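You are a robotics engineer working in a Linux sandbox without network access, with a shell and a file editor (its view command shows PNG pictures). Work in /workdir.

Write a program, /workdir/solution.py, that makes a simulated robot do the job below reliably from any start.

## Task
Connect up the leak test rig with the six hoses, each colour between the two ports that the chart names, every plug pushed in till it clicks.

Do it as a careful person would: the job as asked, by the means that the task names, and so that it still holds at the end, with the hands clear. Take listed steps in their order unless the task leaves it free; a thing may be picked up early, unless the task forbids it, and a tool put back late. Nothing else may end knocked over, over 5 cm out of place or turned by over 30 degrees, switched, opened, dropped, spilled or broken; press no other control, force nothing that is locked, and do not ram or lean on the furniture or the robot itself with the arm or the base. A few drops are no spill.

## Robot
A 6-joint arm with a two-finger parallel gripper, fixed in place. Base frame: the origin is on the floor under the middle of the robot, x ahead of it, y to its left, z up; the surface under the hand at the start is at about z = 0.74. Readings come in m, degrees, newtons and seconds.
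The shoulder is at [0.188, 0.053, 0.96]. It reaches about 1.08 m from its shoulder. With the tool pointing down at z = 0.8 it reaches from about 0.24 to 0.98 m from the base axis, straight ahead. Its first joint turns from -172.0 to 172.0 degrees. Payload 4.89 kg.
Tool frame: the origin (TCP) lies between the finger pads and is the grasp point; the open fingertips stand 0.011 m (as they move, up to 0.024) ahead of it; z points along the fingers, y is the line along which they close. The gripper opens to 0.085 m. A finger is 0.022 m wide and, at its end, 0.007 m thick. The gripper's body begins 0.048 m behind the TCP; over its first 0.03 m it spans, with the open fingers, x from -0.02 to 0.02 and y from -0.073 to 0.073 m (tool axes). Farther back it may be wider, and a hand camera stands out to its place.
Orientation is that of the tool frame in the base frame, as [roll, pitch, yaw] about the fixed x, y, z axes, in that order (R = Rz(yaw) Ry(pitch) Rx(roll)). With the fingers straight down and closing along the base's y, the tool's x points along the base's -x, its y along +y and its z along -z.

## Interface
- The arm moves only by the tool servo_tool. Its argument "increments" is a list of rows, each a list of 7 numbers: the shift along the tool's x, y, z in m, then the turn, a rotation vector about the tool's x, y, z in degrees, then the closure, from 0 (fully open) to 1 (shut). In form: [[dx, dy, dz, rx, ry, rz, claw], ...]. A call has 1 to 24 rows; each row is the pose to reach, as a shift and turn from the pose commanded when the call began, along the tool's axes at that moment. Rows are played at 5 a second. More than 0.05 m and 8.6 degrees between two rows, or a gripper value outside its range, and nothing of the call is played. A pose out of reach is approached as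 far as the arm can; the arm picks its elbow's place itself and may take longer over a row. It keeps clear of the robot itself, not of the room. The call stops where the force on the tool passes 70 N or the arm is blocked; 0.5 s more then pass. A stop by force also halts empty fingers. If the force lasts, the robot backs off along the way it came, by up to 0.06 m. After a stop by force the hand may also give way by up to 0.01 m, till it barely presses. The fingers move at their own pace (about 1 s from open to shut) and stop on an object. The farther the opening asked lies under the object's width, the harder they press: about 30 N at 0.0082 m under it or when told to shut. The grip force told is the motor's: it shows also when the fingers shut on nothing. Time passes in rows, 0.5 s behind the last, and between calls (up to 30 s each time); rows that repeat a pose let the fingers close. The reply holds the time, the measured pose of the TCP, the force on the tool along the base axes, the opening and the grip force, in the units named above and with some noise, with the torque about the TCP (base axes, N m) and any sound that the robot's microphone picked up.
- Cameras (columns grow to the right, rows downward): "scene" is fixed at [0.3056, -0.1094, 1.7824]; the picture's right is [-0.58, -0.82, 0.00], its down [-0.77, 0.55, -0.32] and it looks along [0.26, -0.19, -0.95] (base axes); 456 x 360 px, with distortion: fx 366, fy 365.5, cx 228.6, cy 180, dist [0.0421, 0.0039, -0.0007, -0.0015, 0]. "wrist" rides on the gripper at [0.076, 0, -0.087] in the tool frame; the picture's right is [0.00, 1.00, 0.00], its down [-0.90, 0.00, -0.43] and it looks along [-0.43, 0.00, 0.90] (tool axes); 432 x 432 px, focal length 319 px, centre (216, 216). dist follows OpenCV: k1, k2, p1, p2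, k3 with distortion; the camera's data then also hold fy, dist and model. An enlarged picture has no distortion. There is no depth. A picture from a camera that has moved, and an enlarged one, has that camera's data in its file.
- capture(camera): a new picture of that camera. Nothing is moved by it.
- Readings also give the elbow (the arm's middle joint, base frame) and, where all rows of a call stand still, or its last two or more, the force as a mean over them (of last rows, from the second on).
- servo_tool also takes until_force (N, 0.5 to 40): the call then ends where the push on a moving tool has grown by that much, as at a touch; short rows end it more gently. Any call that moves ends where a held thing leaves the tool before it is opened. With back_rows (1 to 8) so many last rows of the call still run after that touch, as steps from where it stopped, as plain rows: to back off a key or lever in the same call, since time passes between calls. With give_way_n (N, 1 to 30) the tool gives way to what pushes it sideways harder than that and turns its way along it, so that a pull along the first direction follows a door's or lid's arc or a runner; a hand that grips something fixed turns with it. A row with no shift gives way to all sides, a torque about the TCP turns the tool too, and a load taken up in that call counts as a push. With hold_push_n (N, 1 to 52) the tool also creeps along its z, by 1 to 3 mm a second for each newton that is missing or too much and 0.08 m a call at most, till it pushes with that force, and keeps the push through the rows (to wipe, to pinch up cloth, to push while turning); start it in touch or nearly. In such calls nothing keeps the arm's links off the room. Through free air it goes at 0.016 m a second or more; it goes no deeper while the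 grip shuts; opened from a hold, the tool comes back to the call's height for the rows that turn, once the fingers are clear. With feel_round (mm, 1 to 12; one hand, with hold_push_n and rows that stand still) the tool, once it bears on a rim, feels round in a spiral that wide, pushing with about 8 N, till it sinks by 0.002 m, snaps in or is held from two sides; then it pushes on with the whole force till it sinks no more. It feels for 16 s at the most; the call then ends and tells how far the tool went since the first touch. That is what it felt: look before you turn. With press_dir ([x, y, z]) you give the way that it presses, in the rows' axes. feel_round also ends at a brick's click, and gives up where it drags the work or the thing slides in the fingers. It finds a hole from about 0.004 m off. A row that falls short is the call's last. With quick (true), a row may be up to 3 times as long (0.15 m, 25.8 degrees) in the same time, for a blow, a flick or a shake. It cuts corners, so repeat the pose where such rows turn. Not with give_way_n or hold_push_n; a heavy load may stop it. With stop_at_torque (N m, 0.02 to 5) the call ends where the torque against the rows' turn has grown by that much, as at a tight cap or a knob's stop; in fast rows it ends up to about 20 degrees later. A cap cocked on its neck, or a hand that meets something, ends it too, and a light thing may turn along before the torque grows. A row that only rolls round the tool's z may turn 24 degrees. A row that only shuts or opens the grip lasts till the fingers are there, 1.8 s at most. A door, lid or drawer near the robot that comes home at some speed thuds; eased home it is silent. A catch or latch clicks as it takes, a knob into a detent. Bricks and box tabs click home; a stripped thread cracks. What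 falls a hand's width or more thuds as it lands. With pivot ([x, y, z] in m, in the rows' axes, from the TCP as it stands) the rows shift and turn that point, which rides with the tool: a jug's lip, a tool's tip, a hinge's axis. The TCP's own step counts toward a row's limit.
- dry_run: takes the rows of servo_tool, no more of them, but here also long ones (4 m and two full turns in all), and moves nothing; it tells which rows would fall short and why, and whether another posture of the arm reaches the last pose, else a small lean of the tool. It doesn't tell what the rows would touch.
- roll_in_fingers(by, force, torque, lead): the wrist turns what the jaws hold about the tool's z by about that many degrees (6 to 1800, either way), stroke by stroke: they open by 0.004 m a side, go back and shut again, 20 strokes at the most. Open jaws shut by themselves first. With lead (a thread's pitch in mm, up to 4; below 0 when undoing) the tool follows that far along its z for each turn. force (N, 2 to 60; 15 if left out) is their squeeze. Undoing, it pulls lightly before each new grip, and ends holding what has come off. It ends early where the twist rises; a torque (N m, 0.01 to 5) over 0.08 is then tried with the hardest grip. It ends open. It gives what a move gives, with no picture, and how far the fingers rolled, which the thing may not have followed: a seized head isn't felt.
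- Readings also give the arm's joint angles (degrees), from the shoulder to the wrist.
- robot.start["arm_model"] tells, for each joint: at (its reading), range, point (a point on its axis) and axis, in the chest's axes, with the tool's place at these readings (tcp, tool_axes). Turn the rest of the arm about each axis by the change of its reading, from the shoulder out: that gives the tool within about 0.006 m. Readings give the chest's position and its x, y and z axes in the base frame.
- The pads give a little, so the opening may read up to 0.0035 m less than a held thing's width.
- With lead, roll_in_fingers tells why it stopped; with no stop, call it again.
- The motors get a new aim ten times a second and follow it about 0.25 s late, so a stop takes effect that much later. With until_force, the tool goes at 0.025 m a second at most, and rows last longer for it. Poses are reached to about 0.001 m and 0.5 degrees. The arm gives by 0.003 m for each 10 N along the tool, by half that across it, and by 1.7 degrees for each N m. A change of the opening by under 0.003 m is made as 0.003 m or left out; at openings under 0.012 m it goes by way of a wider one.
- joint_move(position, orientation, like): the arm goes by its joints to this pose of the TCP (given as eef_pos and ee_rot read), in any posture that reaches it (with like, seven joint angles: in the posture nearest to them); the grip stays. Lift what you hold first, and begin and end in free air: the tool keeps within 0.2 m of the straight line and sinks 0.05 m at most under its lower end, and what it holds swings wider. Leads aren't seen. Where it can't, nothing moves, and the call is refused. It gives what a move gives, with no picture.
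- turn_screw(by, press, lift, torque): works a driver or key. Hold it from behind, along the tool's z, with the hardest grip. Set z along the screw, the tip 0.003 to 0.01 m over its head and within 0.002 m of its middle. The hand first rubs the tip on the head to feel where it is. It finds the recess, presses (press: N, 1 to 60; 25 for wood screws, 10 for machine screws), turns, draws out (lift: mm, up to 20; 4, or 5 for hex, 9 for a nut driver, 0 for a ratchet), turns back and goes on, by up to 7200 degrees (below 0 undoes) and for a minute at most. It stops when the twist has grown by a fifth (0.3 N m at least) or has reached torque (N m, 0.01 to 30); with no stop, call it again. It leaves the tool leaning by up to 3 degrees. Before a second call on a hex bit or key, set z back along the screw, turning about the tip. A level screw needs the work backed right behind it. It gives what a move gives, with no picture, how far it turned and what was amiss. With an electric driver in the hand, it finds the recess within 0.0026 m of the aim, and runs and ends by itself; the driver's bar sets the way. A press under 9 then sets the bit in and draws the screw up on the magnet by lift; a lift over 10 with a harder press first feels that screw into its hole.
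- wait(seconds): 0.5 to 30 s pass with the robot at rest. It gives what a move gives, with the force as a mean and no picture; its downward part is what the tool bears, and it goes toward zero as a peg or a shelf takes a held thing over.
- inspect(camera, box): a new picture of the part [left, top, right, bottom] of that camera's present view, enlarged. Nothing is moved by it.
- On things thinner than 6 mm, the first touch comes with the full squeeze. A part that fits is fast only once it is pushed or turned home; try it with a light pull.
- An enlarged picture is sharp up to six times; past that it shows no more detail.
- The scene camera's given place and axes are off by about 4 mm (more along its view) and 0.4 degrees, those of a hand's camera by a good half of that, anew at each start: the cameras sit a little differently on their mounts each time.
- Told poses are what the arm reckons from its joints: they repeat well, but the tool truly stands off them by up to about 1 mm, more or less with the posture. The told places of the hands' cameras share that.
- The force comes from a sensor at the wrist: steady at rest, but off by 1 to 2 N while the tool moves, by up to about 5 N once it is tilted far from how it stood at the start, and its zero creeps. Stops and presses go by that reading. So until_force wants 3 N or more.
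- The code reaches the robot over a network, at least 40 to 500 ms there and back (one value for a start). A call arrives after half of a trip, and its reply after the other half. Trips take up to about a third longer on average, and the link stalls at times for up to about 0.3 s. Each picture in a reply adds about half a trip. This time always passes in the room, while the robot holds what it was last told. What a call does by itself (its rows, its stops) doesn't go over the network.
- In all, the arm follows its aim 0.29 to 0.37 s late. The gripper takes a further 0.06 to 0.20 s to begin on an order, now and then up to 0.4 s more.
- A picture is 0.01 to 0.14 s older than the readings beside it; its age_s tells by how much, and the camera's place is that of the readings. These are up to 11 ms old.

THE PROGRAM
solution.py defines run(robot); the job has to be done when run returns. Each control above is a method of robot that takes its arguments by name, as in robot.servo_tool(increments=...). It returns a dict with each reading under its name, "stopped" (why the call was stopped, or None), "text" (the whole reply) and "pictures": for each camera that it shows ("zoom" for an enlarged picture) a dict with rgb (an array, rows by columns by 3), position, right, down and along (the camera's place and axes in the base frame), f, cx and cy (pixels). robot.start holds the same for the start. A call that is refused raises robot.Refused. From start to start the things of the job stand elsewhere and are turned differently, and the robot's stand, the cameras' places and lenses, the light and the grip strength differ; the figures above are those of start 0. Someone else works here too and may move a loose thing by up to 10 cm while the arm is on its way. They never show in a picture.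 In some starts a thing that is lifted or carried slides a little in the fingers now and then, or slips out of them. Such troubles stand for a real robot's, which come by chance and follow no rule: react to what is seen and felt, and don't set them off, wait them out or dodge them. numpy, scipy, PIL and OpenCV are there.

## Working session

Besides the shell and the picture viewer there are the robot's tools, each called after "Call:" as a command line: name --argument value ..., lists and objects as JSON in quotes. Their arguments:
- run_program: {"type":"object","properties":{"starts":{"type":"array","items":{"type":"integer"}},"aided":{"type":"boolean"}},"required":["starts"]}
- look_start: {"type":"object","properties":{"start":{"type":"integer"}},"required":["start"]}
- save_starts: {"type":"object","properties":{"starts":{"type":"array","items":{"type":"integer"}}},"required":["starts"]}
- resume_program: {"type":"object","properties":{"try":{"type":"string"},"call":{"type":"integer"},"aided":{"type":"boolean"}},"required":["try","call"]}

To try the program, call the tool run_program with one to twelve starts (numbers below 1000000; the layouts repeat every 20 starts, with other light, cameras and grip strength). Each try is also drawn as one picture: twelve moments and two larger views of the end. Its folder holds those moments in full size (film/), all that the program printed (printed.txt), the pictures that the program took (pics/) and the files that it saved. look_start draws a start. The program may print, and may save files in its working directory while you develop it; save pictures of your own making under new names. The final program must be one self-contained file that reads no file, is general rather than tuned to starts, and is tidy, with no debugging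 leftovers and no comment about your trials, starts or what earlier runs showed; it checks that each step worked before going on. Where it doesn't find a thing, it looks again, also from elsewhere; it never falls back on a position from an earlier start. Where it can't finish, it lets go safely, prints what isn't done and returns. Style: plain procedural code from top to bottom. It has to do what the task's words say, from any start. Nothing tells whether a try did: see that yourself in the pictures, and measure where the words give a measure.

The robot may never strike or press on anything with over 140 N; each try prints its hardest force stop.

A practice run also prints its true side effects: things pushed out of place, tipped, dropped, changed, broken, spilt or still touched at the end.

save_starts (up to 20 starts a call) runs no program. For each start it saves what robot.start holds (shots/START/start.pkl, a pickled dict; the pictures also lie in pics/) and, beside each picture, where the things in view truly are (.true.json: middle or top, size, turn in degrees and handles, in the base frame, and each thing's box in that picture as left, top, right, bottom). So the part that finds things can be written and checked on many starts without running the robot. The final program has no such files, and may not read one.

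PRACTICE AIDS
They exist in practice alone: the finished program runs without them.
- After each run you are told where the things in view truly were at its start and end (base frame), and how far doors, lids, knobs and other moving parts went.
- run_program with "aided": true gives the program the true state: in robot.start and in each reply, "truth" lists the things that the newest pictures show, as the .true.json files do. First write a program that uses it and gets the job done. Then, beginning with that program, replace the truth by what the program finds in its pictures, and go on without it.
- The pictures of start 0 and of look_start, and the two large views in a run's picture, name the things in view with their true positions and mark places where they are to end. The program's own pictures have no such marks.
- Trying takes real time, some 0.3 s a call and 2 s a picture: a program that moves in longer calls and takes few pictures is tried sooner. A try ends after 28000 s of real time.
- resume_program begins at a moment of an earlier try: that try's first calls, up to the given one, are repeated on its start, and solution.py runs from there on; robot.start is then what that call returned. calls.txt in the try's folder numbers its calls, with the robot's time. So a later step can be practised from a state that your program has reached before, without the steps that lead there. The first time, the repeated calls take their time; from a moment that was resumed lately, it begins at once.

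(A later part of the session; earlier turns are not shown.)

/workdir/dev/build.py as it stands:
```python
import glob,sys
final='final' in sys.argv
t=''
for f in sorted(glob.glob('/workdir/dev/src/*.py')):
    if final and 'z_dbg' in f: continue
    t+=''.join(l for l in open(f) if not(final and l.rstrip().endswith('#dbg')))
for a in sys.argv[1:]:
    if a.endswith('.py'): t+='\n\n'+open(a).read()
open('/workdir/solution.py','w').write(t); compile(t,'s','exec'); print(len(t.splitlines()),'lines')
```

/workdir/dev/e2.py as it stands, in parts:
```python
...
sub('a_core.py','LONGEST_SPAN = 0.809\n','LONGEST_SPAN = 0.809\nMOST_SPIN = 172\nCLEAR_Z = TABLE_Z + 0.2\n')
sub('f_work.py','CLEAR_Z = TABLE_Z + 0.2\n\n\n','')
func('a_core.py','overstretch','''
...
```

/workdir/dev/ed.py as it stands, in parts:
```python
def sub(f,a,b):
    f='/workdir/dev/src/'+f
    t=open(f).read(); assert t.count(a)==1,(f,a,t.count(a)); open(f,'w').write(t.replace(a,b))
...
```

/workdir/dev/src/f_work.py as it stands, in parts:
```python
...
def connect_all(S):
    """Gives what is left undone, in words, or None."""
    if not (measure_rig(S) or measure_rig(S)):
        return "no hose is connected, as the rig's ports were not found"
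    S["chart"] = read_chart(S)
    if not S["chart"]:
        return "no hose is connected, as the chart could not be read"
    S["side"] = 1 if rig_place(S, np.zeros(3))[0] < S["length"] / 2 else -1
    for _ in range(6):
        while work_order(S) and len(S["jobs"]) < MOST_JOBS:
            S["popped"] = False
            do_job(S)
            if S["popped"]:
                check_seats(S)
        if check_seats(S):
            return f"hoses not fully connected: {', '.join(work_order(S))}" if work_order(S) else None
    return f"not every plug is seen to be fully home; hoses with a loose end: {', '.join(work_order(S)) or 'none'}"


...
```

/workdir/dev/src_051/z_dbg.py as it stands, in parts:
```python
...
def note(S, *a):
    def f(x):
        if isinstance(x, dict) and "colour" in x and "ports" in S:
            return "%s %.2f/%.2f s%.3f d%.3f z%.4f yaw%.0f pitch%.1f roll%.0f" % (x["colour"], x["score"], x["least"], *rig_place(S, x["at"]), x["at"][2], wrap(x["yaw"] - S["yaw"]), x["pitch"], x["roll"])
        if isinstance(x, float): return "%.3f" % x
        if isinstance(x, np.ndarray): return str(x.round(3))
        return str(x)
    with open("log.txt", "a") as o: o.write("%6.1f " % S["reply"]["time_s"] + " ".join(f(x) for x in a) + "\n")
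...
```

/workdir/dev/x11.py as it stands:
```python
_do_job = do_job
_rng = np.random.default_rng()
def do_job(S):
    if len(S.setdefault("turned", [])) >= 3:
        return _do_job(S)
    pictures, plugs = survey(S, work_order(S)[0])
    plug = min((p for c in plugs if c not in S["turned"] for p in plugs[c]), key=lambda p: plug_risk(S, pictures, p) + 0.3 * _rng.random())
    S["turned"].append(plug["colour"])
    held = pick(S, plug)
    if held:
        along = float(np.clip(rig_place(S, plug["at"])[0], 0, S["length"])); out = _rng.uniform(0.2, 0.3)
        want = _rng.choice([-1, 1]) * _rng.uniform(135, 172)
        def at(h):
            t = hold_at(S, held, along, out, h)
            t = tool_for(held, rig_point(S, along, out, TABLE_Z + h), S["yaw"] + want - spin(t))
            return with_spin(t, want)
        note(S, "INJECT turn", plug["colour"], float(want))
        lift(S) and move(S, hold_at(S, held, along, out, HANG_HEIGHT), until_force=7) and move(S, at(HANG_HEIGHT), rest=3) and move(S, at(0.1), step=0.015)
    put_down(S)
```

Call:
resume_program --try "051_start728" --call 189

```text
start 728: the program ran to its end; ended at 2026 s after 981 calls; force stops 0; side effects: none; picture: runs/054_start728/film.png
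truly, at the start (base frame, m): red hose middle [0.592, 0.126, 0.746]; red hose plug middle [0.683, 0.183, 0.747], turned -74.0 degrees; red hose plug middle [0.699, 0.143, 0.747], turned -66.0 degrees; yellow hose middle [0.618, -0.064, 0.744]; yellow hose plug middle [0.722, -0.029, 0.747], turned -88.0 degrees; yellow hose plug middle [0.724, -0.093, 0.747], turned -88.0 degrees; blue hose middle [0.511, 0.21, 0.744]; blue hose plug middle [0.609, 0.255, 0.747], turned -82.0 degrees; blue hose plug middle [0.618, 0.21, 0.747], turned -73.0 degrees; green hose middle [0.608, 0.081, 0.746]; green hose plug middle [0.708, 0.044, 0.748], turned -126.0 degrees; green hose plug middle [0.687, 0.01, 0.747], turned -116.0 degrees; orange hose middle [0.508, -0.206, 0.745]; orange hose plug middle [0.615, -0.175, 0.747], turned -90.0 degrees; orange hose plug middle [0.613, -0.241, 0.748], turned -91.0 degrees; black hose middle [0.623, -0.221, 0.744]
truly, at the end (base frame, m): red hose middle [0.657, 0.192, 0.772]; red hose plug middle [0.757, 0.115, 0.78], turned 89.0 degrees; red hose plug middle [0.757, 0.269, 0.78], turned 90.0 degrees; yellow hose middle [0.656, 0.143, 0.764]; yellow hose plug middle [0.757, 0.211, 0.78], turned -90.0 degrees; yellow hose plug middle [0.757, 0.077, 0.78], turned -90.0 degrees; blue hose middle [0.666, 0.066, 0.768]; blue hose plug middle [0.757, 0.173, 0.78], turned -89.0 degrees; blue hose plug middle [0.757, -0.038, 0.78], turned -92.0 degrees; green hose middle [0.654, -0.03, 0.766]; green hose plug middle [0.757, 0.019, 0.78], turned -90.0 degrees; green hose plug middle [0.757, -0.077, 0.78], turned -90.0 degrees; orange hose middle [0.655, -0.174, 0.767]; orange hose plug middle [0.757, -0.115, 0.78], turned -89.0 degrees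; orange hose plug middle [0.758, -0.231, 0.78], turned -90.0 degrees; black hose middle [0.654, -0.222, 0.765]
All six hoses are connected as the chart says.
15 pppcccccccccccc
```

```bash
cd /workdir/dev; cat > x12.py <<'E'
_order = work_order
def work_order(S):
    if "last" not in S:
        S["last"] = ["red", "yellow", "blue", "green", "orange", "red"][int(abs(S["ports"][0][1]) * 1e5) % 6]
        note(S, "INJECT last", S["last"])
    order = _order(S)
    return [c for c in order if c != S["last"]] + [c for c in order if c == S["last"]]
E
python3 build.py x11.py x12.py
```

```text
1483 lines
```

Call:
run_program --starts '[741,743,745,746,748,754]'

```text
start 741: the program ran to its end; ended at 1943 s after 1113 calls; force stops 0; side effects: none; picture: runs/055_start741/film.png
truly, at the start (base frame, m): red hose middle [0.291, 0.677, 0.744]; red hose plug middle [0.389, 0.728, 0.747], turned -79.0 degrees; red hose plug middle [0.4, 0.665, 0.747], turned -79.0 degrees; yellow hose middle [0.422, 0.537, 0.744]; yellow hose plug middle [0.505, 0.605, 0.747], turned -70.0 degrees; yellow hose plug middle [0.535, 0.548, 0.747], turned -68.0 degrees; blue hose middle [0.148, 0.707, 0.744]; blue hose plug middle [0.219, 0.791, 0.747], turned -57.0 degrees; blue hose plug middle [0.254, 0.737, 0.747], turned -57.0 degrees; green hose middle [0.334, 0.554, 0.746]; green hose plug middle [0.43, 0.606, 0.747], turned -77.0 degrees; green hose plug middle [0.441, 0.553, 0.748], turned -74.0 degrees; orange hose middle [0.52, 0.277, 0.744]; orange hose plug middle [0.557, 0.381, 0.747], turned -37.0 degrees; orange hose plug middle [0.608, 0.342, 0.747], turned -37.0 degrees; black hose middle [0.571, 0.374, 0.75]
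truly, at the end (base frame, m): red hose middle [0.33, 0.67, 0.767]; red hose plug middle [0.346, 0.796, 0.78], turned -43.0 degrees; red hose plug middle [0.454, 0.688, 0.78], turned -45.0 degrees; yellow hose middle [0.363, 0.636, 0.764]; yellow hose plug middle [0.387, 0.755, 0.78], turned -44.0 degrees; yellow hose plug middle [0.481, 0.661, 0.78], turned -45.0 degrees; blue hose middle [0.424, 0.589, 0.767]; blue hose plug middle [0.414, 0.728, 0.78], turned -44.0 degrees; blue hose plug middle [0.563, 0.579, 0.78], turned -47.0 degrees; green hose middle [0.484, 0.512, 0.765]; green hose plug middle [0.522, 0.62, 0.78], turned -45.0 degrees; green hose plug middle [0.59, 0.552, 0.78], turned -45.0 degrees; orange hose middle [0.586, 0.41, 0.77]; orange hose plug middle [0.617, 0.525, 0.78], turned -44.0 degrees; orange hose plug middle [0.699, 0.443, 0.78], turned -45.0 degrees; black hose middle [0.617, 0.378, 0.769]
A hose slipped out of the fingers.
All six hoses are connected as the chart says.
16 pccccpcccpcccccc

start 743: the program ran to its end; ended at 2168 s after 1162 calls; force stops 0; side effects: none; picture: runs/055_start743/film.png
truly, at the start (base frame, m): red hose middle [0.586, -0.345, 0.75]; red hose plug middle [0.68, -0.384, 0.748], turned 80.0 degrees; red hose plug middle [0.668, -0.406, 0.748], turned 41.0 degrees; yellow hose middle [0.423, -0.434, 0.744]; yellow hose plug middle [0.516, -0.493, 0.747], turned -139.0 degrees; yellow hose plug middle [0.468, -0.535, 0.747], turned -139.0 degrees; blue hose middle [0.692, -0.23, 0.744]; blue hose plug middle [0.8, -0.261, 0.747], turned -122.0 degrees; blue hose plug middle [0.762, -0.312, 0.747], turned -121.0 degrees; green hose middle [0.577, -0.366, 0.744]; green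 hose plug middle [0.656, -0.443, 0.747], turned -152.0 degrees; green hose plug middle [0.6, -0.474, 0.747], turned -151.0 degrees; orange hose middle [0.235, -0.605, 0.744]; orange hose plug middle [0.336, -0.65, 0.747], turned -131.0 degrees; orange hose plug middle [0.294, -0.698, 0.747], turned -131.0 degrees; black hose middle [0.349, -0.533, 0.744]
truly, at the end (base frame, m): red hose middle [0.671, -0.329, 0.773]; red hose plug middle [0.688, -0.454, 0.78], turned 44.0 degrees; red hose plug middle [0.796, -0.346, 0.78], turned 46.0 degrees; yellow hose middle [0.636, -0.363, 0.767]; yellow hose plug middle [0.755, -0.387, 0.78], turned -134.0 degrees; yellow hose plug middle [0.661, -0.481, 0.78], turned -135.0 degrees; blue hose middle [0.588, -0.424, 0.768]; blue hose plug middle [0.728, -0.414, 0.78], turned -134.0 degrees; blue hose plug middle [0.579, -0.563, 0.78], turned -136.0 degrees; green hose middle [0.512, -0.484, 0.766]; green hose plug middle [0.62, -0.522, 0.78], turned -135.0 degrees; green hose plug middle [0.552, -0.59, 0.78], turned -135.0 degrees; orange hose middle [0.411, -0.586, 0.767]; orange hose plug middle [0.525, -0.617, 0.78], turned -134.0 degrees; orange hose plug middle [0.443, -0.699, 0.78], turned -135.0 degrees; black hose middle [0.376, -0.621, 0.764]
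All six hoses are connected as the chart says.
17 ppccpccfpcccccccc

start 745: the program ran to its end; ended at 2237 s after 1144 calls; force stops 0; side effects: none; picture: runs/055_start745/film.png
truly, at the start (base frame, m): red hose middle [0.496, 0.065, 0.744]; red hose plug middle [0.599, 0.108, 0.747], turned -85.0 degrees; red hose plug middle [0.604, 0.043, 0.747], turned -85.0 degrees; yellow hose middle [0.556, -0.19, 0.744]; yellow hose plug middle [0.647, -0.13, 0.747], turned -73.0 degrees; yellow hose plug middle [0.666, -0.191, 0.747], turned -73.0 degrees; blue hose middle [0.601, 0.281, 0.744]; blue hose plug middle [0.711, 0.279, 0.747], turned -108.0 degrees; blue hose plug middle [0.691, 0.218, 0.747], turned -108.0 degrees; green hose middle [0.577, 0.05, 0.746]; green hose plug middle [0.682, 0.034, 0.747], turned -116.0 degrees; green hose plug middle [0.668, -0.008, 0.747], turned -106.0 degrees; orange hose middle [0.611, -0.469, 0.744]; orange hose plug middle [0.682, -0.385, 0.747], turned -57.0 degrees; orange hose plug middle [0.717, -0.439, 0.747], turned -57.0 degrees; black hose middle [0.526, -0.323, 0.744]
truly, at the end (base frame, m): red hose middle [0.608, 0.092, 0.764]; red hose plug middle [0.707, 0.169, 0.78], turned -89.0 degrees; red hose plug middle [0.707, 0.015, 0.78], turned -90.0 degrees; yellow hose middle [0.606, 0.043, 0.767]; yellow hose plug middle [0.707, 0.111, 0.78], turned -90.0 degrees; yellow hose plug middle [0.707, -0.023, 0.78], turned -90.0 degrees; blue hose middle [0.616, -0.033, 0.768]; blue hose plug middle [0.707, 0.073, 0.78], turned -88.0 degrees; blue hose plug middle [0.707, -0.138, 0.78], turned -91.0 degrees; green hose middle [0.604, -0.127, 0.768]; green hose plug middle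 [0.708, -0.081, 0.78], turned -90.0 degrees; green hose plug middle [0.707, -0.176, 0.78], turned -92.0 degrees; orange hose middle [0.605, -0.271, 0.768]; orange hose plug middle [0.708, -0.215, 0.78], turned -90.0 degrees; orange hose plug middle [0.707, -0.33, 0.78], turned -92.0 degrees; black hose middle [0.604, -0.319, 0.768]
A hose slipped out of the fingers.
A hose slipped out of the fingers.
A hose slipped out of the fingers.
All six hoses are connected as the chart says.
17 pccppccpccccccccc

start 746: the program ran to its end; ended at 2570 s after 1449 calls; force stops 0; side effects: none; picture: runs/055_start746/film.png
truly, at the start (base frame, m): red hose middle [0.658, 0.001, 0.744]; red hose plug middle [0.763, 0.045, 0.747], turned -90.0 degrees; red hose plug middle [0.763, -0.019, 0.747], turned -90.0 degrees; yellow hose middle [0.664, -0.241, 0.744]; yellow hose plug middle [0.773, -0.222, 0.747], turned -97.0 degrees; yellow hose plug middle [0.765, -0.286, 0.747], turned -97.0 degrees; blue hose middle [0.548, 0.079, 0.744]; blue hose plug middle [0.655, 0.103, 0.747], turned -94.0 degrees; blue hose plug middle [0.651, 0.039, 0.747], turned -94.0 degrees; green hose middle [0.614, -0.12, 0.744]; green hose plug middle [0.716, -0.079, 0.747], turned -85.0 degrees; green hose plug middle [0.721, -0.143, 0.747], turned -85.0 degrees; orange hose middle [0.54, -0.408, 0.746]; orange hose plug middle [0.647, -0.383, 0.748], turned -93.0 degrees; orange hose plug middle [0.643, -0.446, 0.747], turned -94.0 degrees; black hose middle [0.646, -0.37, 0.748]
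truly, at the end (base frame, m): red hose middle [0.709, -0.014, 0.765]; red hose plug middle [0.807, 0.069, 0.78], turned -89.0 degrees; red hose plug middle [0.807, -0.085, 0.78], turned -90.0 degrees; yellow hose middle [0.706, -0.053, 0.766]; yellow hose plug middle [0.807, 0.011, 0.78], turned -90.0 degrees; yellow hose plug middle [0.807, -0.122, 0.779], turned -91.0 degrees; blue hose middle [0.715, -0.133, 0.772]; blue hose plug middle [0.807, -0.027, 0.78], turned -89.0 degrees; blue hose plug middle [0.807, -0.238, 0.78], turned -92.0 degrees; green hose middle [0.704, -0.229, 0.767]; green hose plug middle [0.807, -0.181, 0.78], turned -90.0 degrees; green hose plug middle [0.808, -0.277, 0.78], turned -90.0 degrees; orange hose middle [0.705, -0.372, 0.766]; orange hose plug middle [0.808, -0.315, 0.78], turned -90.0 degrees; orange hose plug middle [0.808, -0.431, 0.78], turned -90.0 degrees; black hose middle [0.707, -0.434, 0.768]
All six hoses are connected as the chart says.
23 ppccccccpccccc-ff-f--fc

start 748: the program ran to its end; ended at 2688 s after 1459 calls; force stops 0; side effects: none; picture: runs/055_start748/film.png
truly, at the start (base frame, m): red hose middle [0.592, 0.126, 0.746]; red hose plug middle [0.683, 0.183, 0.747], turned -74.0 degrees; red hose plug middle [0.699, 0.143, 0.747], turned -66.0 degrees; yellow hose middle [0.618, -0.064, 0.744]; yellow hose plug middle [0.722, -0.029, 0.747], turned -88.0 degrees; yellow hose plug middle [0.724, -0.093, 0.747], turned -88.0 degrees; blue hose middle [0.511, 0.21, 0.744]; blue hose plug middle [0.609, 0.255, 0.747], turned -82.0 degrees; blue hose plug middle [0.618, 0.21, 0.747], turned -73.0 degrees; green hose middle [0.608, 0.08, 0.746]; green hose plug middle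 [0.708, 0.043, 0.748], turned -126.0 degrees; green hose plug middle [0.687, 0.009, 0.747], turned -116.0 degrees; orange hose middle [0.508, -0.207, 0.745]; orange hose plug middle [0.615, -0.176, 0.747], turned -90.0 degrees; orange hose plug middle [0.612, -0.241, 0.748], turned -91.0 degrees; black hose middle [0.623, -0.221, 0.744]
truly, at the end (base frame, m): red hose middle [0.658, 0.191, 0.764]; red hose plug middle [0.757, 0.269, 0.78], turned -89.0 degrees; red hose plug middle [0.757, 0.115, 0.78], turned -91.0 degrees; yellow hose middle [0.656, 0.146, 0.766]; yellow hose plug middle [0.757, 0.211, 0.78], turned -90.0 degrees; yellow hose plug middle [0.757, 0.078, 0.78], turned -91.0 degrees; blue hose middle [0.665, 0.066, 0.775]; blue hose plug middle [0.757, 0.172, 0.78], turned -88.0 degrees; blue hose plug middle [0.757, -0.038, 0.78], turned -92.0 degrees; green hose middle [0.654, -0.028, 0.767]; green hose plug middle [0.757, -0.077, 0.78], turned 90.0 degrees; green hose plug middle [0.757, 0.019, 0.78], turned 91.0 degrees; orange hose middle [0.655, -0.171, 0.767]; orange hose plug middle [0.757, -0.115, 0.78], turned -90.0 degrees; orange hose plug middle [0.757, -0.231, 0.78], turned -91.0 degrees; black hose middle [0.654, -0.22, 0.766]
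A hose slipped out of the fingers.
A hose slipped out of the fingers.
All six hoses are connected as the chart says.
27 pccccpppf-f-p-fcccccccc-ffc

start 754: the program ran to its end; ended at 2131 s after 1163 calls; force stops 0; side effects: none; picture: runs/055_start754/film.png
truly, at the start (base frame, m): red hose middle [0.693, -0.117, 0.744]; red hose plug middle [0.766, -0.036, 0.747], turned -59.0 degrees; red hose plug middle [0.795, -0.081, 0.747], turned -54.0 degrees; yellow hose middle [0.666, -0.296, 0.744]; yellow hose plug middle [0.77, -0.254, 0.747], turned -84.0 degrees; yellow hose plug middle [0.774, -0.322, 0.747], turned -86.0 degrees; blue hose middle [0.729, 0.029, 0.744]; blue hose plug middle [0.831, 0.07, 0.747], turned -85.0 degrees; blue hose plug middle [0.836, 0.006, 0.747], turned -85.0 degrees; green hose middle [0.714, -0.261, 0.749]; green hose plug middle [0.816, -0.313, 0.747], turned 80.0 degrees; green hose plug middle [0.823, -0.227, 0.747], turned 90.0 degrees; orange hose middle [0.625, -0.529, 0.744]; orange hose plug middle [0.735, -0.525, 0.747], turned -105.0 degrees; orange hose plug middle [0.719, -0.586, 0.747], turned -105.0 degrees; black hose middle [0.627, -0.428, 0.744]
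truly, at the end (base frame, m): red hose middle [0.758, -0.056, 0.765]; red hose plug middle [0.857, 0.019, 0.78], turned -89.0 degrees; red hose plug middle [0.857, -0.134, 0.78], turned -91.0 degrees; yellow hose middle [0.756, -0.104, 0.766]; yellow hose plug middle [0.857, -0.039, 0.78], turned -90.0 degrees; yellow hose plug middle [0.857, -0.172, 0.78], turned -90.0 degrees; blue hose middle [0.765, -0.181, 0.769]; blue hose plug middle [0.857, -0.077, 0.78], turned -89.0 degrees; blue hose plug middle [0.857, -0.288, 0.78], turned -92.0 degrees; green hose middle [0.753, -0.278, 0.774]; green hose plug middle [0.857, -0.326, 0.78], turned 89.0 degrees; green hose plug middle [0.858, -0.231, 0.78], turned 90.0 degrees; orange hose middle [0.755, -0.422, 0.766]; orange hose plug middle [0.858, -0.365, 0.78], turned -90.0 degrees; orange hose plug middle [0.858, -0.481, 0.78], turned -90.0 degrees; black hose middle [0.771, -0.474, 0.816]
All six hoses are connected as the chart says.
16 pccpccccccpccpcc
```

```bash
cd /workdir/dev; grep -c ELBOW ../runs/055*/log.txt | tr '\n' ' '; grep "INJECT" ../runs/055*/log.txt | cut -c18-80; python3 sm.py 055_start746,055_start748 -f | cut -c1-260 | grep -v -E "^(adjust|names|seats)"; python3 sm.py 055_start754 | tail -6 | cut -c1-260; for d in ../runs/055*; do grep -h " above " $d/log.txt | grep -E "yaw-?1[2-8][0-9]" | awk '{printf "%s ", $8}'; echo; done
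```

```text
../runs/055_start741/log.txt:0 ../runs/055_start743/log.txt:0 ../runs/055_start745/log.txt:0 ../runs/055_start746/log.txt:0 ../runs/055_start748/log.txt:0 ../runs/055_start754/log.txt:0 741/log.txt:  50.0 INJECT last red
741/log.txt: 113.5 INJECT turn blue 166.116
741/log.txt: 213.2 INJECT turn yellow -162.105
741/log.txt: 316.0 INJECT turn black -139.819
743/log.txt:  64.4 INJECT last yellow
743/log.txt: 126.9 INJECT turn orange -152.433
743/log.txt: 229.1 INJECT turn yellow 160.169
743/log.txt: 325.5 INJECT turn green 167.946
745/log.txt:  65.6 INJECT last yellow
745/log.txt: 129.5 INJECT turn green 141.720
745/log.txt: 198.7 INJECT turn orange 135.098
745/log.txt: 298.2 INJECT turn yellow -141.448
746/log.txt:  55.2 INJECT last blue
746/log.txt: 113.1 INJECT turn orange 171.220
746/log.txt: 203.7 INJECT turn black 148.655
746/log.txt: 297.2 INJECT turn yellow -148.706
748/log.txt:  55.0 INJECT last blue
748/log.txt: 112.4 INJECT turn green 145.894
748/log.txt: 204.8 INJECT turn yellow -145.408
748/log.txt: 304.2 INJECT turn black 166.896
754/log.txt:  61.0 INJECT last orange
754/log.txt: 117.8 INJECT turn black 135.134
754/log.txt: 207.6 INJECT turn orange 157.579
754/log.txt: 303.2 INJECT turn red 169.278
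== 055_start746
#95 connect blue: 0.48/0.36 s0.269 d0.160 z0.7535 yaw-140 pitch-21.0 roll20 c0.00 c0.00 MISSED 
#98 free blue: DRAG [0.273 0.08 ] [0.182 0.123] !down13.9
#99 free blue: RELAY  !POP LAND 6 [0.29 0.18] UNHOOK  | h0.79(0.7,0.2,-1.7,p2) t1.5 | h0.80(0.0,0.2,1.2,p-1) ROCK [-0. 3. 0.] S p13.6 pull-6.0 REPRESS 5
#113 connect blue: 0.54/0.50 s0.168 d0.118 z0.7477 yaw58 pitch-1.5 roll48 c0.29 c0.23 !down14.59 MISSED 
#116 free blue: DRAG [0.219 0.149] [0.271 0.18 ]
#117 connect blue: 0.55/0.51 s0.167 d0.117 z0.7475 yaw59 pitch-1.0 roll48 c0.28 c0.23 !down15.343 MISSED 
#120 connect blue: 0.55/0.54 s0.166 d0.117 z0.7475 yaw60 pitch0.0 roll48 c0.26 c0.24 !down15.571 MISSED 
#123 free blue: RELAY  !POP LAND 6 [0.31 0.1 ] UNHOOK  | h0.74(-0.1,0.8,-1.4,p1) t0.8 | h0.77(0.0,0.0,0.2,p0) S p11.9 pull-4.6 REPRESS 4
== 055_start748
#54 park orange: 0.90/0.90 s0.455 d0.162 z0.7470 yaw6 pitch0.0 roll-36 c0.00 c0.00 PARK [0.62 0.11] !stop:4: the held thing left the too
#63 free green: DRAG [0.375 0.243] [0.468 0.205]
#64 connect green: 0.90/0.89 s0.395 d0.214 z0.7492 yaw72 pitch-7.0 roll2 c0.62 MISSED 
#66 free green: DRAG [0.468 0.204] [0.561 0.166]
#67 connect green: 0.90/0.89 s0.487 d0.177 z0.7498 yaw72 pitch-8.0 roll0 c0.61 MISSED 
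#72 connect green: 0.90/0.90 s0.479 d0.179 z0.7485 yaw64 pitch-6.5 roll2 c0.57 MISSED 
#74 free green: DRAG [0.559 0.18 ] [0.619 0.18 ]
#75 connect green: 0.82/0.80 s0.536 d0.227 z0.7473 yaw85 pitch0.5 roll-62 c0.31 c0.31 LAND 5 [0.27 0.18] !thud !stop:3: the held thing left the too FAILED
#113 connect blue: 0.55/0.54 s0.169 d0.114 z0.7475 yaw56 pitch-1.5 roll50 c0.28 c0.24 !down13.098 MISSED 
#116 free blue: DRAG [0.218 0.147] [0.314 0.117]
#117 free blue: RELAY  !POP LAND 6 [0.21 0.2 ] UNHOOK  | h0.74(-1.6,-0.3,-2.0,p7) t-1.0 | h0.74(0.0,0.0,-0.5,p2) S p13.1 pull-5.3
#80 connect black: 0.91/0.90 s0.452 d0.339 z0.7473 yaw64 pitch-1.5 roll2 c0.00 c0.00 LAND 9 [0.46 0.18] | h0.84(-0.1,1.3,0.4,p1) t0.3 | h0.84(0.0,-0.2,0.0,p0) S p13.0 pull-5.4
#85 connect black: 0.91/0.91 s0.582 d0.113 z0.7467 yaw-56 pitch1.5 roll10 c0.00 c0.00 | h0.87(1.7,1.5,0.7,p2) noring t0.2 | h0.87(0.0,0.0,0.2,p-1) S p13.1 pull-4.7
#90 park orange: 0.92/0.90 s-0.043 d0.130 z0.7478 yaw-17 pitch-0.5 roll0 c0.00 c0.00 PARK [-0.15 0.19]
#93 connect orange: 0.94/0.93 s-0.245 d0.208 z0.7460 yaw19 pitch-0.5 roll0 c0.00 c0.00 LAND 8 [0.4 0.18] | h0.84(1.6,1.4,-0.7,p2) t1.6 | h0.83(-0.0,-0.2,1.5,p-2) S p12.3 pull-5.6
#98 connect orange: 0.65/0.56 s0.518 d0.173 z0.7480 yaw-64 pitch-1.0 roll0 c0.00 c0.00 | h0.29(4.8,1.5,-0.6,p2) t1.8 | h0.80(0.0,0.0,1.2,p-0) S p13.0 pull-5.0 REPRESS 9 REPRESS 11
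seats 0.88/1.5 0.95/2.0 0.93/1.5 0.88/1.8 0.93/1.8 0.93/1.8 0.84/1.2 0.82/1.5 0.90/1.2 0.88/2.8 0.91/1.2 0.90/4.0 0.88/2.0 0.96/1.8 0.93/1.8 0.89/1.5 0.91/2.0 0.92/1.8 0.83/1.5 0.82/1.2 0.91/1.2 0.90/1.5 0.92/1.2 0.91/1.8
yaw176 yaw179 yaw170 
yaw161 yaw172 yaw176 
yaw-172 yaw-174 
yaw172 yaw133 yaw-140 
yaw-145 
yaw123 yaw138 
```

View /workdir/runs/055_start754/film.png

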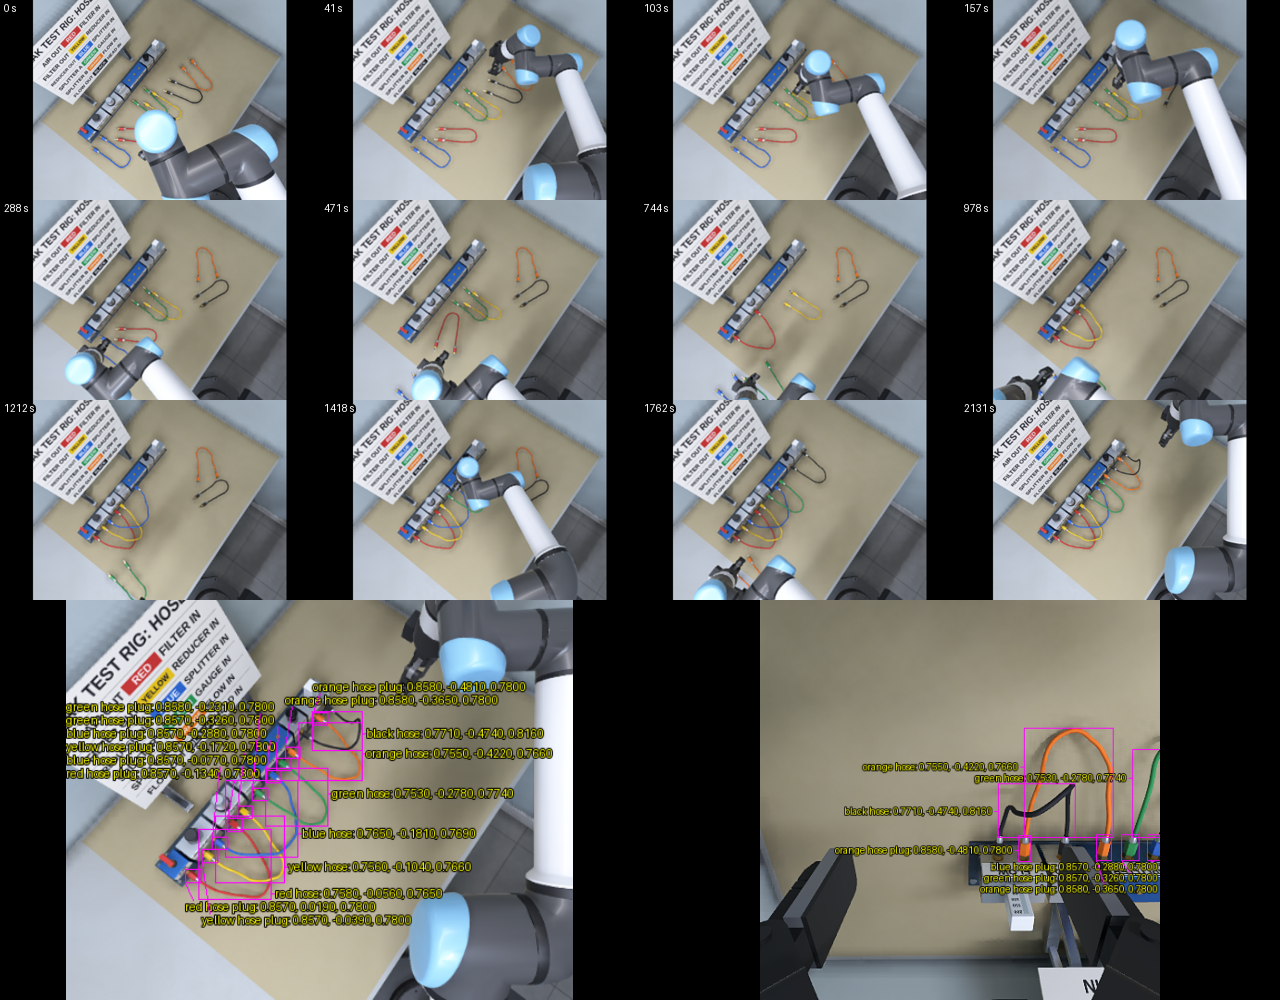

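```bash
cd /workdir/dev; python3 - <<'E'
from ed import *
sub('f_work.py','''            S["popped"] = False
''','''            S["popped"], S["pressed"] = False, []
''')
E
python3 build.py final; cp ../solution.py final_d.py; awk 'length>120' ../solution.py; grep -n -E "dbg|note\(|keep\(|open\(|pickle|truth" ../solution.py; python3 - <<'E'
import ast,builtins
t=open('/workdir/solution.py').read(); m=ast.parse(t)
defs={n.name for n in m.body if isinstance(n,ast.FunctionDef)}|{x.id for n in m.body if isinstance(n,ast.Assign) for a in n.targets for x in ast.walk(a) if isinstance(x,ast.Name)}
used={x.id for x in ast.walk(m) if isinstance(x,ast.Name) and isinstance(x.ctx,ast.Load)}
print('unused',defs-used)
stored={x.id for x in ast.walk(m) if isinstance(x,ast.Name) and isinstance(x.ctx,ast.Store)}|{a.arg for a in ast.walk(m) if isinstance(a,ast.arg)}|{n.name for n in ast.walk(m) if isinstance(n,ast.FunctionDef)}
print('undefined',used-stored-set(dir(builtins)))
for f in m.body:
    if isinstance(f,ast.FunctionDef):
        st={x.id for x in ast.walk(f) if isinstance(x,ast.Name) and isinstance(x.ctx,ast.Store)}|{a.arg for a in f.args.args}; ld={x.id for x in ast.walk(f) if isinstance(x,ast.Name) and isinstance(x.ctx,ast.Load)}
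        if st-ld-{'_'}: print(f.name,'unused locals',st-ld-{'_'})
        if (st&defs): print(f.name,'shadows',st&defs)
E
sed -n 1,150p ../solution.py; diff final_c.py final_d.py | sed -n '/^[0-9]\{3,4\}[,acd]/,$p' | tail -90
```

```text
1388 lines
unused {'run'}
undefined {'least_squares', 'np', 'Rotation', 'refusal', 'cv2', 'linear_sum_assignment'}
"""Connects the leak test rig's hoses to the ports that its chart names.

The wrist camera finds the ports and reads the chart. Then, plug by plug, the robot surveys the table, moves aside what
is in the way, takes the plug, lines it up by sight and touch, and pushes it in till it clicks.

S is the dict of all that is known so far. Places on the table are often given in the rig's own terms: "along" it to
the right from its first port, and "out" from its front panel.
"""
import cv2
import numpy as np
from scipy.optimize import least_squares, linear_sum_assignment
from scipy.spatial.transform import Rotation

UP = np.array([0.0, 0.0, 1.0])
TABLE_Z = 0.74
PORT_COUNT = 12
PORT_HEIGHT = 0.04
RING_RADIUS = 0.008
FULL_OPENING = 0.085
FINGERTIP = 0.0243
PAD_HALF = 0.011
SIDE_ROOM = 0.29
ARM_ROOT = np.array([0.06, 0.0, 0.96])
LONGEST_SPAN = 0.809
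MOST_SPIN = 172
CLEAR_Z = TABLE_Z + 0.2


# ---------------------------------------------------------------- geometry, moves and pictures

def unit(v):
    return np.asarray(v, float) / np.linalg.norm(v)


def heading(yaw):
    return np.array([np.cos(np.radians(yaw)), np.sin(np.radians(yaw)), 0.0])


def yaw_of(v):
    return float(np.degrees(np.arctan2(v[1], v[0])))


def tool_axes(yaw, lean=0.0):
    """Fingers down and leaning toward the heading yaw, with the camera behind them."""
    return Rotation.from_euler("ZY", [yaw, -lean], degrees=True).as_matrix() @ np.diag([-1.0, 1.0, -1.0])


def pose(S):
    reply = S["reply"]
    return np.array(reply["eef_pos"]), Rotation.from_euler("xyz", reply["ee_rot"], degrees=True).as_matrix()


def row_to(S, start, target):
    (p, R), (q, Q) = start, target
    turn = Rotation.from_matrix(R.T @ Q).as_rotvec(degrees=True)
    return [float(x) for x in (*(R.T @ (q - p)), *turn, 1 - S["opening"] / FULL_OPENING)]


def overhang(S, target):
    """How far the hand or the forearm, which stands out to the hand's right, would leave the room beside the rig."""
    p, R = target
    wrist = p - R[:, 2] * 0.24
    forearm = wrist - heading(yaw_of(wrist)) * 0.1 + heading(yaw_of(wrist) - 90) * 0.13
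    along = rig_place(S, [p, p + R @ S["camera"]["at"], wrist, forearm])[0]
    return max(0.0, along.max() - S["length"] - SIDE_ROOM)


def arm_shape(target):
    """How far the upper arm and forearm span at this tool pose, and the hand's heading against the arm's own."""
    p, R = target
    wrist = p - R[:, 2] * 0.242 - ARM_ROOT
    left = heading(yaw_of(wrist) + 90 - np.degrees(np.arcsin(0.134 / max(0.134, np.linalg.norm(wrist[:2])))))
    link = unit(np.cross(R[:, 2], left))
    return np.linalg.norm(wrist - left * 0.134 - link * 0.1), yaw_of(-link @ R)


def overstretch(target, spare=0.0):
    """By how much the arm would have to span more than it does with the elbow a little bent."""
    return max(0.0, arm_shape(target)[0] + spare - LONGEST_SPAN)


def spin(target):
    return arm_shape(target)[1]


def with_spin(target, angle):
    """The pose turned by the last joint alone, to that heading against the arm's."""
    return target[0], target[1] @ Rotation.from_euler("z", spin(target) - angle, degrees=True).as_matrix()


def route(start, target):
    """The target, and before it a raised halfway pose if the short turn might run into the last joint's stop."""
    if abs(spin(target) + yaw_of(target[0]) - spin(start) - yaw_of(start[0])) < 150:
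        return [target]
    middle = (start[0] + target[0]) / 2
    halfway = np.r_[middle[:2], max(middle[2], CLEAR_Z)], start[1]
    return [with_spin(halfway, (spin(start) + spin(target)) / 2), target]


def within_bounds(S, target):
    """The pose, drawn in till the arm stays in its room and short of full stretch, where it would jerk."""
    p, R = target
    if "ports" in S:
        p = p + heading(S["yaw"] + 90) * overhang(S, target)
    for _ in range(3):
        p = p - heading(yaw_of(p)) * overstretch((p, R))
    return p, R


def move(S, *targets, step=0.04, rest=1, **options):
    """Go through the targets, each a (position, axes) pair, in straight lines. False if the arm was stopped."""
    path = [pose(S)]
    for target in [way for leg in zip([pose(S), *targets], targets) for way in route(*leg)]:
        (p, R), (q, Q) = path[-1], within_bounds(S, target)
        turn = Rotation.from_matrix(R.T @ Q).as_rotvec()
        n = max(1, int(np.ceil(max(np.linalg.norm(q - p) / step, np.degrees(np.linalg.norm(turn)) / 8))))
        path += [(p + (q - p) * k / n, R @ Rotation.from_rotvec(turn * k / n).as_matrix()) for k in range(1, n + 1)]
    path += [path[-1]] * rest
    for first in range(1, len(path), 20):
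        rows = [row_to(S, path[first - 1], target) for target in path[first:first + 20]]
        S["reply"] = S["robot"].servo_tool(increments=rows, **options)
        S["heard"] += str(S["reply"].get("heard", ""))
        S["popped"] |= "pop" in str(S["reply"].get("heard", ""))
        stop = S["reply"]["stopped"] or ""
        if "left the tool" in stop:
            print("A hose slipped out of the fingers.")
        elif "blocked" in stop or "passed its limit" in stop:
            print(f"The arm met something at {S['reply']['eef_pos']}, {S['reply']['time_s']} s in.")
        if stop or np.linalg.norm(pose(S)[0] - path[first + len(rows) - 1][0]) > 0.03:
            return False
    return True


def shift(S, offset, **options):
    p, R = pose(S)
    return move(S, (p + offset, R), **options)


def set_fingers(S, opening):
    S["opening"] = opening
    shift(S, np.zeros(3))


def reaches(S, target):
    rows = [row_to(S, pose(S), with_spin(target, spin(pose(S))))]
    return (abs(spin(target)) < MOST_SPIN + 1 and not overstretch(target, 0.003)
            and not S["robot"].dry_run(increments=rows).get("would fall short"))


def told_camera(pic):
119,120c145,147
<     rows = [row_to(S, pose(S), target)]
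<     return not overstretch(target, 0.003) and not S["robot"].dry_run(increments=rows).get("would fall short")
---
>     rows = [row_to(S, pose(S), with_spin(target, spin(pose(S))))]
>     return (abs(spin(target)) < MOST_SPIN + 1 and not overstretch(target, 0.003)
>             and not S["robot"].dry_run(increments=rows).get("would fall short"))
716c743,744
<     return point - R[:, 2] * (FINGERTIP + (PAD_HALF * abs(np.sin(slant)) - under) / np.cos(slant)), R
---
>     target = point - R[:, 2] * (FINGERTIP + (PAD_HALF * abs(np.sin(slant)) - under) / np.cos(slant)), R
>     return with_spin(target, np.clip(spin(target), -MOST_SPIN, MOST_SPIN))
785c813
<         sum(job["aim"] == colour for job in S["jobs"]) // 16, len(open_ports(S, colour)),
---
>         sum(job["aim"] == colour for job in S["jobs"]) // 24, len(open_ports(S, colour)),
788a817,825
> def laying_side(S, colour):
>     """The side on which the hose's free plug is to land: the way the work goes on, unless more plugs sit there."""
>     def plugs_beyond(side):
>         start = port_along(S, first_port(S, colour, side))
>         return sum(side * (port_along(S, port) - start) > 0.12 for port in set(S["seated"]) - set(S["chart"][colour]))
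> 
>     return min((S["side"], -S["side"]), key=plugs_beyond)
> 
> 
791c828,829
<     aside = S["side"] * (ALONG - port_along(S, first_port(S, colour, S["side"])))
---
>     side = laying_side(S, colour)
>     aside = side * (ALONG - port_along(S, first_port(S, colour, side)))
800c838
<         return S["side"]
---
>         return laying_side(S, plug["colour"])
842c880
<     near = cv2.dilate(np.any([pieces[colour] for colour in (aim_colour, *blockers)], 0).astype(np.uint8), disc(28))
---
>     near = cv2.dilate(np.any([pieces[colour] for colour in blockers or [aim_colour]], 0).astype(np.uint8), disc(28))
853c891
<                 awkward = colour in loose and curve_side(S, plug, plugs[colour]) != S["side"]
---
>                 awkward = colour in loose and curve_side(S, plug, plugs[colour]) != laying_side(S, colour)
864,866d901
< CLEAR_Z = TABLE_Z + 0.2
< 
< 
1207c1242
<     """Draw a hose's only connected plug, and lay the hose out anew so that its other plug lands elsewhere."""
---
>     """Draw a hose's only connected plug and lay the hose out anew, or park it if the other plug should go in first."""
1209,1211c1244,1249
<     held = draw_out(S, port, seated_plug(S, port, colour))
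<     if held:
<         connect(S, table, dict(held, hooked=True), 1 if port == first_port(S, colour, 1) else -1)
---
>     plug, side = seated_plug(S, port, colour), 1 if port == first_port(S, colour, 1) else -1
>     held = draw_out(S, port, plug)
>     if held and side == laying_side(S, colour):
>         connect(S, table, dict(held, hooked=True), side)
>     elif held:
>         park(S, table, plug, held, side)
1271c1309
< MOST_JOBS = 70
---
> MOST_JOBS = 110
1327a1366
>             S["popped"], S["pressed"] = False, []
1328a1368,1369
>             if S["popped"]:
>                 check_seats(S)
1337c1378
<          "seated": {}, "jobs": [], "misses": [], "drags": [], "landings": [], "pressed": []}
---
>          "popped": False, "seated": {}, "jobs": [], "misses": [], "drags": [], "landings": [], "pressed": []}
```

```bash
cd /workdir; cmp solution.py dev/final_d.py && echo same; wc -l solution.py; ls; ls runs 2>/dev/null | tail -5
```

```text
same
1388 solution.py
dev
pics
runs
shots
solution.py
start0
055_start743
055_start745
055_start746
055_start748
055_start754
```

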